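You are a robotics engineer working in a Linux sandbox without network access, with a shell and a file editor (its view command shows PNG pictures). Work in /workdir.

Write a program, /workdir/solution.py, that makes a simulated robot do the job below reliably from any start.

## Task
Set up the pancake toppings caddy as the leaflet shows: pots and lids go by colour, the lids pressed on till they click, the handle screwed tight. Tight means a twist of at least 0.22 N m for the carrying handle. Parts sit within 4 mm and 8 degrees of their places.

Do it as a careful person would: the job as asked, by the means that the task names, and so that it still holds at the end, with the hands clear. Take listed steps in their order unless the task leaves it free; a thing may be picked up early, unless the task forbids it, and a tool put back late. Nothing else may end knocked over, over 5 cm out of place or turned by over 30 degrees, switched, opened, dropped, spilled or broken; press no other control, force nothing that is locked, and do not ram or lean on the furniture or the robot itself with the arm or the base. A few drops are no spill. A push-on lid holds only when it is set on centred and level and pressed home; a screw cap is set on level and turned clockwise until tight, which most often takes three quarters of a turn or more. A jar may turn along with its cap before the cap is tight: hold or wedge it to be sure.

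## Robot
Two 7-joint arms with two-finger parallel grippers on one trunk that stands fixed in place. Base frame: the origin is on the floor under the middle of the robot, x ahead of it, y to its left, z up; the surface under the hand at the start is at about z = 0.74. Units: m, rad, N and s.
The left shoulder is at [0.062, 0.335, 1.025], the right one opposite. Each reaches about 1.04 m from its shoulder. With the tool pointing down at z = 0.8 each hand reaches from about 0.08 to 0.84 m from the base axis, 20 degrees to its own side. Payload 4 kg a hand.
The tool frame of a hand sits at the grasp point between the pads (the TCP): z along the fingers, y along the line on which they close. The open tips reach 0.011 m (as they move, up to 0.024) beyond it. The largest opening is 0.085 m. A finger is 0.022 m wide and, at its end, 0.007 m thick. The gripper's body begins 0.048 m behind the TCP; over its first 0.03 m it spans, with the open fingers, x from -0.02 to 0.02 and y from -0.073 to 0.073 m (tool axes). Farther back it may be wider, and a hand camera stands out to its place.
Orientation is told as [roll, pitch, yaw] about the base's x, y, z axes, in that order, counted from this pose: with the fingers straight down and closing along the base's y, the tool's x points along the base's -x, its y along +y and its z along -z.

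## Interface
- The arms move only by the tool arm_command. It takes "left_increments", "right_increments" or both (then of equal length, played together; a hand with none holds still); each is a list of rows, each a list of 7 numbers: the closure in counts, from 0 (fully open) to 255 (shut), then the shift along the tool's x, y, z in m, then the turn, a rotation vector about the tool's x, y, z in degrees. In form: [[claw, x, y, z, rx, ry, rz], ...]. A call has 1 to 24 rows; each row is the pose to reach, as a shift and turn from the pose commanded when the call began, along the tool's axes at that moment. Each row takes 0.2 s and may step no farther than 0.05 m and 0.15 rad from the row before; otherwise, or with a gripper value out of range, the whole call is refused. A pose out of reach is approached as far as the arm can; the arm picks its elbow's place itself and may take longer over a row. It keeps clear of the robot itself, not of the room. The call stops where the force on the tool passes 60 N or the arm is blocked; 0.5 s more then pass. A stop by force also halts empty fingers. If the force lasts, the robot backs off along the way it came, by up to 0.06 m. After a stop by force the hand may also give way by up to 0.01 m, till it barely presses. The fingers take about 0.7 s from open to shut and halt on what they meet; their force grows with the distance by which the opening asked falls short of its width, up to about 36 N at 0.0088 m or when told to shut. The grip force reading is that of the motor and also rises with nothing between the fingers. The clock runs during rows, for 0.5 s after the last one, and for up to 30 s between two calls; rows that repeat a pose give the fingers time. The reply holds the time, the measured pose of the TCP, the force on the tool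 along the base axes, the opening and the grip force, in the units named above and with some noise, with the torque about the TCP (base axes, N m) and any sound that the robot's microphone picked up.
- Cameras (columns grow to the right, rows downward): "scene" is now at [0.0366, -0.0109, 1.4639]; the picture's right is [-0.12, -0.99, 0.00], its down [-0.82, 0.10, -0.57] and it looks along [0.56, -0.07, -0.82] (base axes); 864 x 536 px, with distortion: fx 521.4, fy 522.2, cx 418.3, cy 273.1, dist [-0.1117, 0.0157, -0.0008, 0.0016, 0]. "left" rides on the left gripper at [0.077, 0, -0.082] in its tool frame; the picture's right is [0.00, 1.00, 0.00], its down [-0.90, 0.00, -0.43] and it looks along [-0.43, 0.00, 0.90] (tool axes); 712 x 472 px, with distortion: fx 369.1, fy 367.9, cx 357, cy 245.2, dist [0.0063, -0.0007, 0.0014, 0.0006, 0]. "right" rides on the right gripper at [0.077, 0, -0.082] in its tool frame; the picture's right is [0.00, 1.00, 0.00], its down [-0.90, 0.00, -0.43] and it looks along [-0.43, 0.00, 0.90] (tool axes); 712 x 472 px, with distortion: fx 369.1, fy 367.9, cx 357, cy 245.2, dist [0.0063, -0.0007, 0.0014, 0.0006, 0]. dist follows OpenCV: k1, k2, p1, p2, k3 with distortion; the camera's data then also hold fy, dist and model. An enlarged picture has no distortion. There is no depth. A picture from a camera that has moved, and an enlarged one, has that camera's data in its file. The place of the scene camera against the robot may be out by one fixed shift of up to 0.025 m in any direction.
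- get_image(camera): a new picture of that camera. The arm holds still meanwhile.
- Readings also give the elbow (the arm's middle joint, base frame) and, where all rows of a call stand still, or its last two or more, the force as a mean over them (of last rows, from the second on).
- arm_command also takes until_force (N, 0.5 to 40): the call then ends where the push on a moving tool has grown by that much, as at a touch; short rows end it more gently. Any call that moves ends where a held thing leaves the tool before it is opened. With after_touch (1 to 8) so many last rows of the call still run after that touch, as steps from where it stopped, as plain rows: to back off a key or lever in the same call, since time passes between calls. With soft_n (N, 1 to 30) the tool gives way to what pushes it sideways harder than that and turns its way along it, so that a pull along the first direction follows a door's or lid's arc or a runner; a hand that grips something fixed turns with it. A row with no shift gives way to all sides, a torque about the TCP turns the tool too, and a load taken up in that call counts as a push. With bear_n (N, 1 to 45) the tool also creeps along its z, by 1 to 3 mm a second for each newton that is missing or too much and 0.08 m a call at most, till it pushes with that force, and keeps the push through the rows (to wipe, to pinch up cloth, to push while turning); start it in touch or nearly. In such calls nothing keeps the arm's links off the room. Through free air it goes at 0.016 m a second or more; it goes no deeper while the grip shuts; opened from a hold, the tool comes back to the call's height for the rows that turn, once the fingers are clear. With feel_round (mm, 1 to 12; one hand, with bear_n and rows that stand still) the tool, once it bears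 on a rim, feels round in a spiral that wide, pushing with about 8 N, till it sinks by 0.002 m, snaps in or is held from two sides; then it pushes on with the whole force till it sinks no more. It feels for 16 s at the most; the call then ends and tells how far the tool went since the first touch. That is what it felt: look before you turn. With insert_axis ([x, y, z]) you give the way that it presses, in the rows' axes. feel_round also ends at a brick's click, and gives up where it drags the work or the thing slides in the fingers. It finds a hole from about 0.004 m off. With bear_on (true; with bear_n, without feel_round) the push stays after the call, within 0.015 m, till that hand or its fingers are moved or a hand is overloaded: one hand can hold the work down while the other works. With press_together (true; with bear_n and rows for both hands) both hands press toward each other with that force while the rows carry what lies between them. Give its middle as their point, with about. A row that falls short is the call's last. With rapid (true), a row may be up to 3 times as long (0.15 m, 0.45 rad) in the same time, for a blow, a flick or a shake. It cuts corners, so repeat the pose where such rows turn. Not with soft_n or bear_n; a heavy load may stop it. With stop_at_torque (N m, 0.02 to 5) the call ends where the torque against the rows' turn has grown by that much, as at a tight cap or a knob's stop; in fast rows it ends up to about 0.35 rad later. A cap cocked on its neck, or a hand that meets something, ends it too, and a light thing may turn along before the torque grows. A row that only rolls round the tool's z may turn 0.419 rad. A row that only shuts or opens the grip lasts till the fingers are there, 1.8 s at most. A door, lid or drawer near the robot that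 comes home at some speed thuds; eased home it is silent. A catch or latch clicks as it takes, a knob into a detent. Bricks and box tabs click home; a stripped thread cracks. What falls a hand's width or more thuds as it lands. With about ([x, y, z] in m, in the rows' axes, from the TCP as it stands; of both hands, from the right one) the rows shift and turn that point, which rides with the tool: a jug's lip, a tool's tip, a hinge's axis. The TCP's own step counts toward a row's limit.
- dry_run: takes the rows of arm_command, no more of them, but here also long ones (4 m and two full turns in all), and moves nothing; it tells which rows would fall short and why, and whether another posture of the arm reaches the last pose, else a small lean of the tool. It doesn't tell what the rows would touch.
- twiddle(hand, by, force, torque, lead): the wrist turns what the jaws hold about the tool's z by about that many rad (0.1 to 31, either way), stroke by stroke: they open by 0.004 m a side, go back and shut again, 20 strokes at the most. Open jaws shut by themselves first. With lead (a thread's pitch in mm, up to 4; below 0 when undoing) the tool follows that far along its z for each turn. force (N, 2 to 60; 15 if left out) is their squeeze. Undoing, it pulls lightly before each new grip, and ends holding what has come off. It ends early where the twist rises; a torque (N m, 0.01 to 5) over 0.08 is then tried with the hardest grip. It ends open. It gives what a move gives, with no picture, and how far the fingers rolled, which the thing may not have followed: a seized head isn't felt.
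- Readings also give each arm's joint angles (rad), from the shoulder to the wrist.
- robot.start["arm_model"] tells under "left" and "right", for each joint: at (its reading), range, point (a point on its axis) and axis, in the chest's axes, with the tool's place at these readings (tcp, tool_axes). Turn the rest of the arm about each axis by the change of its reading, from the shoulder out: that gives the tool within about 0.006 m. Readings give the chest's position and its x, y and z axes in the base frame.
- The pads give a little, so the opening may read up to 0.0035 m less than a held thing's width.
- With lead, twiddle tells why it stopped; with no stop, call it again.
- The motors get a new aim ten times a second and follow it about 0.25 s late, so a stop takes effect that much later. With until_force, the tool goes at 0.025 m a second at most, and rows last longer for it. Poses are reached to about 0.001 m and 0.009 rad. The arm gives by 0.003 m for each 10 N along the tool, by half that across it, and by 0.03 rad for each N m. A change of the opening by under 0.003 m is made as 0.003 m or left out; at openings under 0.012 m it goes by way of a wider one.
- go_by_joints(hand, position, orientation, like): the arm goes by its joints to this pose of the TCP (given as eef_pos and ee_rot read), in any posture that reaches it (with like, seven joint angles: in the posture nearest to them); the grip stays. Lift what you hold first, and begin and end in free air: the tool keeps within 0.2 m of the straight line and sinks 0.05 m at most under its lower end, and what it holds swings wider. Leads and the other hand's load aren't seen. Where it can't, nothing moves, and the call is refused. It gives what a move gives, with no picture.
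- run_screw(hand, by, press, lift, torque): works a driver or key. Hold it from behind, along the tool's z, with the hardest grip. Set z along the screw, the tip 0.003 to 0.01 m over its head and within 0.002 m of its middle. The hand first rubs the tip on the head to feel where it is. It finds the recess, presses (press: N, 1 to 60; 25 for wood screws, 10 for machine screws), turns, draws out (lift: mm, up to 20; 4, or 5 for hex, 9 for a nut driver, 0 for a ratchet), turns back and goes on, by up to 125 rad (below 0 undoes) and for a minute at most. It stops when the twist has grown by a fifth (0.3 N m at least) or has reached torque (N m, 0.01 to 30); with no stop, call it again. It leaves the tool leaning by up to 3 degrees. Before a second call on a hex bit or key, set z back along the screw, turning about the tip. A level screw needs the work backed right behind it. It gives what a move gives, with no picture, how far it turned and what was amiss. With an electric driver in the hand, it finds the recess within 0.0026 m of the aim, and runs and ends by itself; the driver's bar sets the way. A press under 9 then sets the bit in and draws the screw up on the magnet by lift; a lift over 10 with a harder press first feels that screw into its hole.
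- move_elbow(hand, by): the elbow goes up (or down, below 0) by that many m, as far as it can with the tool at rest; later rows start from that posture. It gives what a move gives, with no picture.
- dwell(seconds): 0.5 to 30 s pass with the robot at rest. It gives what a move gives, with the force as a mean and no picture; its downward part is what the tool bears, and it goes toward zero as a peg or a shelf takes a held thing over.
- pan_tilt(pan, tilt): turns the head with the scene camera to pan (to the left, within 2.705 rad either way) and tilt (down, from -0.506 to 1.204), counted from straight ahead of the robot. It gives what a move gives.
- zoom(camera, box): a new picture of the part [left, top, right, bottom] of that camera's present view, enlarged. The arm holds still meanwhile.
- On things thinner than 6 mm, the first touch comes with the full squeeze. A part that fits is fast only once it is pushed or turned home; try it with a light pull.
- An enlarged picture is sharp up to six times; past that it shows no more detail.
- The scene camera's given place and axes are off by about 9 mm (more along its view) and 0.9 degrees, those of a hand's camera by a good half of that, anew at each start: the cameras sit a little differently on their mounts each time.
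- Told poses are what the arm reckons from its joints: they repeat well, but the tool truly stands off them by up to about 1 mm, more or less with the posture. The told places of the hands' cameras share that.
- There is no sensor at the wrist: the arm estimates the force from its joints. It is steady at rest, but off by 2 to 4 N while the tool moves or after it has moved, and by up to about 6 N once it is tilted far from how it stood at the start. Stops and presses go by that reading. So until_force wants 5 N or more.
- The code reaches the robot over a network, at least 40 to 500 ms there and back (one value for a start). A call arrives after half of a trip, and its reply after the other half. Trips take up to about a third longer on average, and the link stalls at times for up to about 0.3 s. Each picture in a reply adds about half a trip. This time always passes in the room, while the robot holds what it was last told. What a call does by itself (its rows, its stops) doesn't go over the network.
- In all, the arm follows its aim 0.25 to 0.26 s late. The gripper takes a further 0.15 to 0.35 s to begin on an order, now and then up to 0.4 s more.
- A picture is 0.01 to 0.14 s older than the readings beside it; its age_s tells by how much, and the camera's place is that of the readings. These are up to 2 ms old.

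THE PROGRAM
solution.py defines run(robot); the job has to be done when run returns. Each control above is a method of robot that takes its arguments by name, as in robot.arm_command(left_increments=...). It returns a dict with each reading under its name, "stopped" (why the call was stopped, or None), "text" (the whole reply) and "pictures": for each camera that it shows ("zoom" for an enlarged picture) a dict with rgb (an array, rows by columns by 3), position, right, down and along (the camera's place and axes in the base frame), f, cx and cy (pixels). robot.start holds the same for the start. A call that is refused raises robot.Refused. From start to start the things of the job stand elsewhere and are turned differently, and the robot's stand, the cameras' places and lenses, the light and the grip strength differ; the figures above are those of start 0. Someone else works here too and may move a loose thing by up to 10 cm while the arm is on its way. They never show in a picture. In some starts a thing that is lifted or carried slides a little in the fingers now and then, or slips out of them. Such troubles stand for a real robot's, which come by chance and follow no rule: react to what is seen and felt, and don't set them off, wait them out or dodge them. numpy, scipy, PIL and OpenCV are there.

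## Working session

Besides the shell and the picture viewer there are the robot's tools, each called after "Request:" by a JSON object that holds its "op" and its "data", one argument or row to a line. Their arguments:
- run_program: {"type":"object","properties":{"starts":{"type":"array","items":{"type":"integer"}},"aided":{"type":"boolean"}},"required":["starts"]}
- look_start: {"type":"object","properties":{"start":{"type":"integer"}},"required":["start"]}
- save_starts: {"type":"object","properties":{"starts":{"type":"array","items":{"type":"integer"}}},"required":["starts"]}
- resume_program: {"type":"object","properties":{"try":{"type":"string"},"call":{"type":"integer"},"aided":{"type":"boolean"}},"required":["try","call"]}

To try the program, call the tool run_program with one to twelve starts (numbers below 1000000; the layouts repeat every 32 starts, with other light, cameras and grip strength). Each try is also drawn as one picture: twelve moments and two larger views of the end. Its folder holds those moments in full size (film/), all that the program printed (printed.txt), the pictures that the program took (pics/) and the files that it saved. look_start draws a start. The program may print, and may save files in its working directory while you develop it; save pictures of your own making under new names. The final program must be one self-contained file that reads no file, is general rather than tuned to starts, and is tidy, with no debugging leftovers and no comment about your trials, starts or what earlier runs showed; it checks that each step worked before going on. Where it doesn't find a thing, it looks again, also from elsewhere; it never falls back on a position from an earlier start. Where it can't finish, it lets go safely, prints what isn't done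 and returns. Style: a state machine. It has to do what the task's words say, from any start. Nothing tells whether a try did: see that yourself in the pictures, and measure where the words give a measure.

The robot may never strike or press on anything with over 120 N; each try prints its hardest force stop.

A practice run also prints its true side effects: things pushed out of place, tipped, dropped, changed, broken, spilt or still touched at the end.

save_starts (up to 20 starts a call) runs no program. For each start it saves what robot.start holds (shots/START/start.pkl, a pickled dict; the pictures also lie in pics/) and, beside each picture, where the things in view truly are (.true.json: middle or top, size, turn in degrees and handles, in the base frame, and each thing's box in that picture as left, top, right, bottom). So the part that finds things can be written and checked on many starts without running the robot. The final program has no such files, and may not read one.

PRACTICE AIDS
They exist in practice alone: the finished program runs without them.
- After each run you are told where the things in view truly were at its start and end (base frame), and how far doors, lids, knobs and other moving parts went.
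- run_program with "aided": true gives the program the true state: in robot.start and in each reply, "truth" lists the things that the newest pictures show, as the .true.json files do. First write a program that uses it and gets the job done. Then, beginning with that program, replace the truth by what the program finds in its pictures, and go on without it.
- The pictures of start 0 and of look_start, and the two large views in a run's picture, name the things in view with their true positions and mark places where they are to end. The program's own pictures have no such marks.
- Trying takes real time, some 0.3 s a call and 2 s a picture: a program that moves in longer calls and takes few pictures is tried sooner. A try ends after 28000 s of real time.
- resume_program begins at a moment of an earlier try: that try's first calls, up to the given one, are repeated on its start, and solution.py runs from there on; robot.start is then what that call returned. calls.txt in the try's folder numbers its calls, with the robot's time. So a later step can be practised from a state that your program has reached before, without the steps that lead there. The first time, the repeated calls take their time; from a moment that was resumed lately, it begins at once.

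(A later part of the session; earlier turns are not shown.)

```bash
cd /workdir; cat src/30_vision.py
```

```text
# --------------------------------------------------------------------------------------
# Vision: outlines of the models are matched to colour edges in the pictures.
# --------------------------------------------------------------------------------------

# Colours as multiples of the table's colour, and the least saturation at which they count.
COLOURS = {
    "red": ((0.95, 0.27, 0.23), 0.35), "green": ((0.32, 0.66, 0.29), 0.30),
    "yellow": ((1.20, 0.93, 0.16), 0.66), "blue": ((0.25, 0.48, 0.97), 0.35),
    "ice": ((0.44, 0.97, 1.27), 0.35), "wood": ((1.05, 0.77, 0.48), 0.28),
}
HUE_TOLERANCE = {"red": 0.40, "green": 0.40, "yellow": 0.25, "blue": 0.25, "ice": 0.22, "wood": 0.22}

# Where a colour is probed, as distances outward from its outline, and with what weight.
PROBES = {"marble": {-0.045: 0.4, -0.025: 0.3, -0.005: 0.3, 0.010: -0.5, 0.020: -0.5}}

MOUNT_FREEDOM = np.array([0.01, 0.01, 0.01, 0.015, 0.015, 0.015])
WORK_AREA = np.array([(0.26, -0.66), (0.98, 0.62)])

Trace = namedtuple("Trace", "points normals pixels found merits")


def ramp(value, low, high):
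    return np.clip((value - low) / (high - low), 0, 1)


def tint(rgb, colour):
    """Each pixel's saturation toward the colour, and how well its hue agrees (0 to 1)."""
    wanted = np.float32(COLOURS[colour][0]) - np.mean(COLOURS[colour][0], dtype=np.float32)
    brightness = rgb.mean(-1)
    chroma = rgb - brightness[..., None]
    along = chroma @ wanted / length(wanted)
    hue_error = np.arccos(np.clip(along / (np.linalg.norm(chroma, axis=-1) + 1e-6), -1, 1))
    return along / (brightness + 0.02), ramp(hue_error / HUE_TOLERANCE[colour], 1.3, 0.7)


def blueness(rgb):
    return (rgb[..., 2] - rgb[..., 0]) / (rgb[..., 2] + rgb[..., 0] + 0.05)


def likeness(rgb, colour):
    """How much each pixel looks like the colour, from 0 to 1."""
    if colour == "black":
        return ramp(rgb.max(-1), 0.52, 0.22)
    if colour == "cream":
        return ramp(rgb.min(-1) / cv2.blur(rgb.mean(-1), (61, 61)), 1.1, 1.3)
    if colour == "marble":
        grey = np.ptp(cv2.blur(rgb, (3, 3)), axis=-1) < 0.14 * rgb.mean(-1)
        blue = cv2.GaussianBlur(blueness(rgb) * grey, (0, 0), 1.5)
        return np.where(grey, ramp(cv2.dilate(blue, np.ones((5, 5))), -0.01, 0.05), 0.3)
    saturation, hue = tint(rgb, colour)
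    return hue * ramp(saturation / COLOURS[colour][1], 0.8, 1.2)


def told_frame(picture):
    axes = np.c_[picture["right"], picture["down"], picture["along"]]
    return pose(picture["position"], Rotation.from_matrix(axes).as_matrix())


class Camera:
    """What is learnt about one camera: how it sits on its carrier, and its colour cast."""

    def __init__(self, first_picture, carrier):
        self.mount = self.told_mount = inverse(carrier) @ told_frame(first_picture)
        pixels = first_picture["rgb"].reshape(-1, 3).astype(np.float32)
        self.white = np.median(pixels[pixels.sum(1) > np.median(pixels.sum(1))], axis=0)

    def develop(self, raw):
        """The picture without the cast. Where the warm light has burnt out the red, green and blue tell it."""
        red, green, blue = np.moveaxis(raw.astype(np.float32) / self.white, -1, 0)
        return np.dstack([np.maximum(red, (raw[..., 0] > 245) * (1.35 * green - 0.35 * blue)), green, blue])


class View:
    """One picture, with the pose of the camera's carrier and the solids that stand in the way of the view."""

    def __init__(self, picture, camera, carrier, screens):
        self.camera, self.carrier, self.screens = camera, carrier, screens
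        self.focal = np.array([picture["f"], picture.get("fy", picture["f"])])
        self.centre = np.array([picture["cx"], picture["cy"]])
        self.distortion = np.array(picture.get("dist", np.zeros(5)), float)
        self.rgb = camera.develop(picture["rgb"])
        self.size = np.array(self.rgb.shape[1::-1])

    @property
    def frame(self):
        return self.carrier @ self.camera.mount

    def behind(self, solids):
        """The same picture with more solids in the way."""
        view = copy.copy(self)
        view.screens = self.screens + solids
        return view

    def of_carrier(self):
        """The same picture in the carrier's own frame."""
        view = copy.copy(self)
        view.carrier, view.screens = np.eye(4), []
        return view

    def scale(self, where):
        """Pixels to the metre at a pose."""
        return self.focal[0] / max(apart(self.frame, where), 0.03)

    def project(self, points):
        local = moved(inverse(self.frame), points)
        depth = np.maximum(local[..., 2], 0.005)
        x, y = local[..., 0] / depth, local[..., 1] / depth
        k1, k2, p1, p2, k3 = self.distortion
        r2 = np.minimum(x * x + y * y, 2.0)
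        radial = 1 + r2 * (k1 + r2 * (k2 + r2 * k3))
        near = x * x + y * y < 2.0
        return np.stack([x * radial + near * (2 * p1 * x * y + p2 * (r2 + 2 * x * x)),
                         y * radial + near * (p1 * (r2 + 2 * y * y) + 2 * p2 * x * y)],
                        -1) * self.focal + self.centre

    def rays(self, pixels):
        matrix = np.array([[self.focal[0], 0, self.centre[0]], [0, self.focal[1], self.centre[1]], [0, 0, 1]])
        flat = cv2.undistortPoints(np.array(pixels, float).reshape(-1, 1, 2), matrix, self.distortion)[:, 0]
        rays = np.c_[flat, np.ones(len(flat))] @ self.frame[:3, :3].T
        return rays / np.linalg.norm(rays, axis=1, keepdims=True)

    def on_plane(self, pixels, z):
        """Where the rays through the pixels meet the level plane at height z."""
        eye, rays = place_of(self.frame), self.rays(pixels)
        return eye + rays * ((z - eye[2]) / np.minimum(rays[:, 2:], -1e-3))

    def sample(self, pixels):
        pixels = np.clip(pixels, -9, 2000).astype(np.float32)
        return cv2.remap(self.rgb, pixels[..., 0], pixels[..., 1], cv2.INTER_LINEAR)

    def shows(self, pixels, margin=2):
        return np.all((pixels > margin) & (pixels < self.size - 1 - margin), axis=-1)

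    def sees(self, points, screens):
        eye = place_of(self.frame)
        return ~np.any([np.zeros(len(points), bool)] + [screen.hides(eye, points) for screen in screens], axis=0)

    def faces(self, ring):
        """Whether the ring's points run anticlockwise as seen from here, and not nearly edge on."""
        normal, to_eye = np.cross(ring[1] - ring[0], ring[2] - ring[0]), place_of(self.frame) - ring[0]
        return normal @ to_eye > 0.3 * length(normal) * length(to_eye)

    def hull(self, points):
        """The convex outline of a body: its corners in the picture and their indices."""
        pixels = self.project(points)
        order = cv2.convexHull(pixels.astype(np.float32), returnPoints=False)[:, 0]
        return pixels[order], order


def outward_normals(corners):
    sides = np.roll(corners, -1, 0) - corners
    lengths = np.linalg.norm(sides, axis=1) + 1e-9
    return np.c_[sides[:, 1], -sides[:, 0]] / lengths[:, None], lengths


def covered(corners, pixels, margin):
    normals, _ = outward_normals(corners)
    return (pixels @ normals.T - np.sum(corners * normals, 1)).max(1) < margin


def visible_edges(view, outlines, where, screens):
    """Evenly spaced points on each outline: (colour, model points, pixels, outward normals)."""
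    hulls = [view.hull(moved(where, outline.points)) for outline in outlines]
    edges = []
    for index, (outline, (corners, order)) in enumerate(zip(outlines, hulls)):
        if outline.colour is None or len(order) < 3:
            continue
        if outline.colour == "rim" and not view.faces(moved(where, outline.points)):
            continue
        normals, lengths = outward_normals(corners)
        ends = np.cumsum(lengths)
        along = (np.arange(count := int(np.clip(ends[-1] / 4, 24, 200))) + 0.5) * ends[-1] / count
        side = np.searchsorted(ends, along)
        share = (1 - (ends[side] - along) / lengths[side])[:, None]
        points = outline.points[order[side]] * (1 - share) + outline.points[np.roll(order, -1)[side]] * share
        pixels = view.project(moved(where, points))
        keep = view.shows(pixels, 4)
        for other, (other_corners, _) in enumerate(hulls):
            if other != index and outlines[other].hides and outline.colour not in (*LINES, "rim"):
                keep &= ~covered(other_corners, pixels, 1.0)
            if outline.colour == "line" and outlines[other].colour == "opening":
                keep &= covered(other_corners, pixels, -2.0)
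        if keep.any():
            edges.append((outline.colour, points[keep], pixels[keep], normals[side][keep]))
    if not edges:
        return []
    in_sight = view.sees(moved(where, np.vstack([edge[1] for edge in edges])), screens)
    shares = np.split(in_sight, np.cumsum([len(edge[1]) for edge in edges]))
    return [(colour, *(column[keep] for column in columns))
            for (colour, *columns), keep in zip(edges, shares) if keep.any()]


def edge_merit(rgb, colour):
    """Along profiles sampled every half pixel: edge strength, and how much it looks like the body's edge."""
    inside, outside = np.s_[:, 2:-10], np.s_[:, 10:-2]
    change = rgb[:, 2:] - rgb[:, :-2]
    if colour == "marble":
        summed = np.cumsum(blueness(rgb), axis=1)
        merit = ramp((2 * summed[:, 6:-6] - summed[:, :-12] - summed[:, 12:]) / 6, 0, 0.02)
    elif colour in ANY_EDGE:
        merit = ramp(np.linalg.norm(change, axis=-1)[:, 5:-5], 0.01, 0.08)
    elif colour == "black":
        brightness = rgb.mean(-1)
        merit = ramp(brightness[inside], 0.60, 0.40) * ramp(brightness[outside] / (brightness[inside] + 0.02), 1.2, 2.0)
    else:
        change -= change.mean(-1, keepdims=True)
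        saturation, hue = tint(rgb, colour)
        merit = hue[inside] * ramp((saturation[inside] - saturation[outside]) / COLOURS[colour][1], 0.1, 0.6)
    return np.linalg.norm(change, axis=-1), merit


def trace(view, outlines, where, reach):
    """Searches across the model's outlines, `reach` metres each way, for the real edges."""
    span = int(np.clip(reach * view.scale(where), 2, 40)) + 3
    offsets = np.arange(-2 * span, 2 * span + 1) / 2
    parts = [(np.zeros((0, 3)), np.zeros((0, 2)), np.zeros((0, 2)), np.zeros(0, bool), np.zeros((0, 4 * span - 11)))]
    for colour, points, pixels, normals in visible_edges(view, outlines, where, view.screens):
        across = pixels[:, None] + offsets[:, None] * normals[:, None]
        tangents = normals[:, None, ::-1] * (1, -1)
        sideways = range(-7, 8) if colour in ("marble", *LINES) else range(-1, 2)
        strength, merit = edge_merit(np.mean([view.sample(across + k * tangents) for k in sideways], axis=0), colour)
        before, here, after = strength[:, 4:-6], strength[:, 5:-5], strength[:, 6:-4]
        merit = merit * ((here >= before) & (here > after)) * here / (here + 0.04) * view.shows(across[:, 6:-6], 4)
        best = np.arange(len(points)), np.argmax(merit * (1 - 0.5 * (offsets[6:-6] / span) ** 2), axis=1)
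        bend = np.minimum(before[best] - 2 * here[best] + after[best], -1e-6)
        offset = offsets[6:-6][best[1]] + 0.25 * (before[best] - after[best]) / bend
        parts.append((points, normals, pixels + offset[:, None] * normals, merit[best] > 0.12, merit))
    return Trace(*(np.concatenate(column) for column in zip(*parts)))


def misses(view, edges, where):
    """By how many pixels the traced edges lie outside the model's outline."""
    return np.sum((edges.pixels - view.project(moved(where, edges.points))) * edges.normals, 1)


class Fit:
    """A model's pose under adjustment; `freedom` is how far it may be out along and about the pivot's axes."""

    def __init__(self, model, where, freedom, pivot=None, tumbled=False):
        self.frame = self.guess = level(moved(where, model.middle), bearing(where[:, 1])) if pivot is None else pivot
        self.offset = inverse(self.frame) @ where
        self.outlines = [outline._replace(points=moved(self.offset, outline.points))
                         for outline in (model.tumbled if tumbled else model.outlines)]
        self.freedom = np.maximum(freedom, 1e-6)
        self.traces = []

    @property
    def where(self):
        return self.frame @ self.offset

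    @property
    def in_sight(self):
        return sum(len(edges.found) for _, edges in self.traces)

    def hits(self):
        """For each view, the outline's normals and which of its points lie on real edges."""
        for view, edges in self.traces:
            tolerance = max(1.2, 0.0009 * view.scale(self.frame))
            yield edges.normals, edges.found & (abs(misses(view, edges, self.frame)) < tolerance)

    @property
    def matched(self):
        return sum(hit.sum() for _, hit in self.hits())

    @property
    def share(self):
        """The share of the outline that lies on real edges."""
        return self.matched / max(self.in_sight, 12)

    @property
    def support(self):
        """That share; less if the edges that run one way are missing."""
        overall, ways = self.share, disc(1, 0)[:24:2, :2]
        weakest = 0
        for normals, hit in self.hits():
            weights = (normals @ ways.T) ** 8
            weakest += len(hit) * ((hit @ weights + 4 * overall) / (weights.sum(0) + 4)).min()
        return min(overall, 2 * weakest / max(self.in_sight, 12))

    @property
    def merit(self):
        """For choosing between fits: the points that lie closely on edges, less half of all in sight."""
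        return sum(np.sum(edges.found / (1 + (misses(view, edges, self.frame) / 1.5) ** 2) - 0.5)
                   for view, edges in self.traces)

    def vote(self, views, reach):
        """Tries all shifts and turns on the table within reach, and takes the one that meets the most edges."""
        steps = np.linspace(-reach, reach, 25)
        swing = min(reach / np.linalg.norm(self.outlines[0].points, axis=1).max(), self.freedom[5], 0.3)
        trials = np.array(list(itertools.product(steps, steps, np.linspace(-swing, swing, 1 + 10 * (swing > 0.01)))))
        votes = -0.01 * np.linalg.norm(trials, axis=1)
        for view in views:
            edges = trace(view, self.outlines, self.frame, 1.5 * reach)
            if edges.found.any():
                rates = [(misses(view, edges, self.frame) - misses(view, edges, self.frame @ nudge)) * 2000
                         for nudge in (shift(x=0.001), shift(y=0.001), turn("z", 0.001))]
                blur = max(1.5, (steps[1] - steps[0]) * view.scale(self.frame))
                merits = cv2.GaussianBlur(np.pad(edges.merits, ((0, 0), (8, 8))), (31, 1), blur)
                columns = np.clip(trials @ rates + merits.shape[1] / 2, 0, merits.shape[1] - 1).astype(int)
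                votes += merits[np.arange(len(merits)), columns].sum(1)
        x, y, yaw = trials[votes.argmax()]
        self.frame = self.frame @ level((x, y, 0), yaw)
        return self

    def retrace(self, views, reach):
        self.traces = [(view, trace(view, self.outlines, self.frame, reach)) for view in views]

    def refine(self, views, reach):
        """Moves the model onto the edges, searching less far in each round."""
        for reach in narrowing(reach):
            self.retrace(views, reach)
            adjust([self], reach)
        return self


def narrowing(reach):
    return np.geomspace(reach, 0.001, 1 + int(np.log2(reach / 0.0007)))


def adjust(fits, reach, camera=None):
    """Robust least squares over the fits' traced edges, for their poses and optionally a camera's mount."""
    spread = np.concatenate([fit.freedom for fit in fits] + [MOUNT_FREEDOM])
    widths = np.geomspace(reach, 0.0004, 8) if camera else reach * np.array([1.0, 0.5, 0.3, 0.3])
    for width in widths:
        strayed = [to_step(inverse(fit.guess) @ fit.frame) for fit in fits]
        strayed.append(to_step(inverse(camera.told_mount) @ camera.mount) if camera else np.zeros(6))
        matrix, pull = np.diag(spread ** -2.0), -np.concatenate(strayed) / spread ** 2
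        for i, fit in enumerate(fits):
            for view, edges in fit.traces:
                to_camera = inverse(view.frame) @ fit.frame
                local = moved(to_camera, edges.points)
                slope = edges.normals * view.focal / local[:, 2:]
                slope = np.c_[slope, -np.sum(slope * local[:, :2], 1) / local[:, 2]]
                own = slope @ to_camera[:3, :3]
                jacobian = np.zeros((len(local), len(spread)))
                jacobian[:, 6 * i:6 * i + 6] = np.c_[own, np.cross(edges.points, own)]
                if view.camera is camera:
                    jacobian[:, -6:] = -np.c_[slope, np.cross(local, slope)]
                error = misses(view, edges, fit.frame)
                weight = 0.3 * edges.found / (1 + (error / max(width * view.scale(fit.frame), 0.8)) ** 2) ** 2
                matrix += jacobian.T @ (jacobian * weight[:, None])
                pull += jacobian.T @ (error * weight)
        steps = np.linalg.solve(matrix, pull).reshape(-1, 6)
        for fit, step in zip(fits, steps):
            fit.frame = fit.frame @ from_step(step)
        if camera:
            camera.mount = camera.mount @ from_step(steps[-1])


class Search:
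    """Slides outlines over the table near a point, scoring in one view for their colour inside and none outside."""

    CELL, LAYER, RIM = 0.003, 0.006, 80

    def __init__(self, view, around, radius):
        half = int(radius / self.CELL) + self.RIM
        self.view = view
        self.grid = np.moveaxis(np.mgrid[-half:half + 1, -half:half + 1], 0, -1) * self.CELL + around[:2]
        self.places = self.grid[self.RIM:-self.RIM, self.RIM:-self.RIM]
        self.open = np.ones(view.rgb.shape[:2], np.float32)
        for screen in view.screens:
            cv2.fillConvexPoly(self.open, view.hull(screen.points)[0].astype(np.int32), 0)
        self.colour_map = functools.cache(lambda colour: likeness(view.rgb, colour).astype(np.float32) * self.open)
        self.layer = functools.cache(self.layer)

    def layer(self, colour, index):
        """The colour as it shows on a level plane."""
        plane = np.dstack([self.grid, np.full(self.grid.shape[:2], index * self.LAYER)])
        pixels = self.view.project(plane).astype(np.float32)
        return cv2.blur(cv2.remap(self.colour_map(colour), pixels[..., 0], pixels[..., 1], cv2.INTER_LINEAR), (3, 3))

    def scores(self, outlines, stance, lifts=1):
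        """The stance's score at each of the places, on the table and lifted layer by layer."""
        view, size = self.view, len(self.places)
        middle = view.on_plane([view.size / 2], TABLE)[0] * (1, 1, 0)
        where = pose(middle) @ stance
        edges = visible_edges(view, outlines, where, [])
        scores = np.zeros((lifts, size, size), np.float32)
        for colour, points, pixels, normals in edges:
            some = slice(None, None, len(points) // 24 + 1)
            layers = np.round(moved(where, points[some])[:, 2] / self.LAYER).astype(int)
            for offset, sign in PROBES.get(colour, {-0.003: 1, 0.007: -1}).items():
                probed = pixels[some] + normals[some] * offset * view.scale(where)
                probes = view.on_plane(probed, layers[:, None] * self.LAYER)
                cells = np.clip(np.round((probes - middle)[:, :2] / self.CELL).astype(int) + self.RIM, 0, 2 * self.RIM)
                for lift, score in enumerate(scores):
                    total = sum(self.layer(colour, layer + lift)[i:i + size, j:j + size]
                                for (i, j), layer in zip(cells, layers))
                    score += total * (sign / len(layers) / len(edges))
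        return scores * np.all((self.places > WORK_AREA[0]) & (self.places < WORK_AREA[1]), axis=-1)

    def best_places(self, outlines, stances, count):
        """The best (score, pose) pairs on the table, each at another place."""
        scores = np.array([self.scores(outlines, stance)[0] for stance in stances])
        best, results = scores.max(0), []
        for _ in range(count):
            i, j = np.unravel_index(best.argmax(), best.shape)
            results.append((best[i, j], shift(*self.places[i, j]) @ stances[scores[:, i, j].argmax()]))
            cv2.circle(best, (int(j), int(i)), 9, -1.0, -1)
        return results


def sharp_edges(view):
    """A mask of the picture's thin edges, and the direction of each pixel's gradient (0 to pi)."""
    smooth = cv2.GaussianBlur(np.log(view.rgb + 0.12), (0, 0), 1.2)
    slopes = np.stack([cv2.Sobel(smooth, -1, 1, 0), cv2.Sobel(smooth, -1, 0, 1)])
    strongest = np.sum(slopes ** 2, axis=0).argmax(-1)[None, ..., None]
    across, down = np.take_along_axis(slopes, strongest, -1)[..., 0]
    mask = cv2.Canny((across * 1000).astype(np.int16), (down * 1000).astype(np.int16), 90, 180, L2gradient=True)
    return mask > 0, np.arctan2(down, across) % np.pi


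class Portrait:
    """The edges that a held part shows to the hand's camera, as points on the part in the tool's frame."""

    SECTORS = 12

    def __init__(self, view, solids):
        mask, directions = sharp_edges(view)
        eye, rays = place_of(view.frame), view.rays(np.argwhere(mask)[:, ::-1])
        depths = np.min([solid.entry(eye, rays, 0.0008) for solid in solids], axis=0)
        keep = depths + 0.004 < np.min([screen.entry(eye, rays, 0.0015) for screen in view.screens], axis=0)
        keep = np.flatnonzero(keep)[::keep.sum() // 500 + 1]
        self.points = eye + rays[keep] * depths[keep, None]
        self.sectors = (directions[mask][keep] / np.pi * self.SECTORS).astype(int) % self.SECTORS

    def follow(self, view, spins):
        """Looks for the same edges in a new view; returns how they have moved between the pads, or None."""
        mask, directions = sharp_edges(view)
        others = (np.cos(2 * directions - (2 * k + 1) * np.pi / self.SECTORS) < 0.75 for k in range(self.SECTORS))
        distances = np.stack([cv2.distanceTransform(np.uint8(~mask | other), cv2.DIST_L2, 5) for other in others])

        def scores(motion, trials, blur):
            points = moved(motion, self.points)
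            pixels = view.project(points)
            rates = [(view.project(moved(from_step(nudge), points)) - pixels) * 1e4 for nudge in np.eye(6) * 1e-4]
            shifted = np.float32(pixels + 0.5) + np.tensordot(np.float32(trials), np.float32(rates), 1)
            x, y = np.moveaxis(np.clip(shifted, 0, view.size - 1).astype(np.int16), -1, 0)
            return (np.exp(-0.5 * (distances / blur) ** 2)[self.sectors, y, x].mean(1)
                    - 4 * abs(trials[:, :3] + place_of(motion)).sum(1))

        def grid(step, counts):
            swing = step / np.sqrt(np.mean(np.sum(self.points ** 2, 1)))
            counts = np.minimum(counts, [9, 9, 9, 9, 0.3 / swing, 0.2 / swing * spins]).astype(int)
            return np.array(list(itertools.product(*[range(-n, n + 1) for n in counts]))) * np.repeat([step, swing], 3)

        def polished(motion):
            for step in (0.0006, 0.0003):
                trials = grid(step, [3, 0, 3, 0, 3, 3])
                merits = scores(motion, trials, 1.0)
                motion = from_step(trials[merits.argmax()]) @ motion
            return merits.max(), motion

        coarse = grid(0.0015, [6, 0, 7, 0, 7, 6]) + (0, 0, 0.004, 0, 0, 0)
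        starts = coarse[np.argsort(-scores(np.eye(4), coarse, 2.5))[:6]]
        score, motion = max((polished(from_step(start)) for start in starts), key=lambda item: item[0])
        if score < 1.3 * scores(np.eye(4), np.zeros((1, 6)), 1.0)[0]:
            return None
        self.points = moved(motion, self.points)
        return motion
```

```bash
cd /workdir; cat dev/build.sh; dev/build.sh dev/debug.py; python3 -c "import ast;ast.parse(open('solution.py').read())"
```

```text
#!/bin/bash
# build.sh [extra files...]  -> solution.py
cd /workdir; cat src/*.py "$@" > solution.py; python3 -c "import ast;ast.parse(open('/workdir/solution.py').read())"
```

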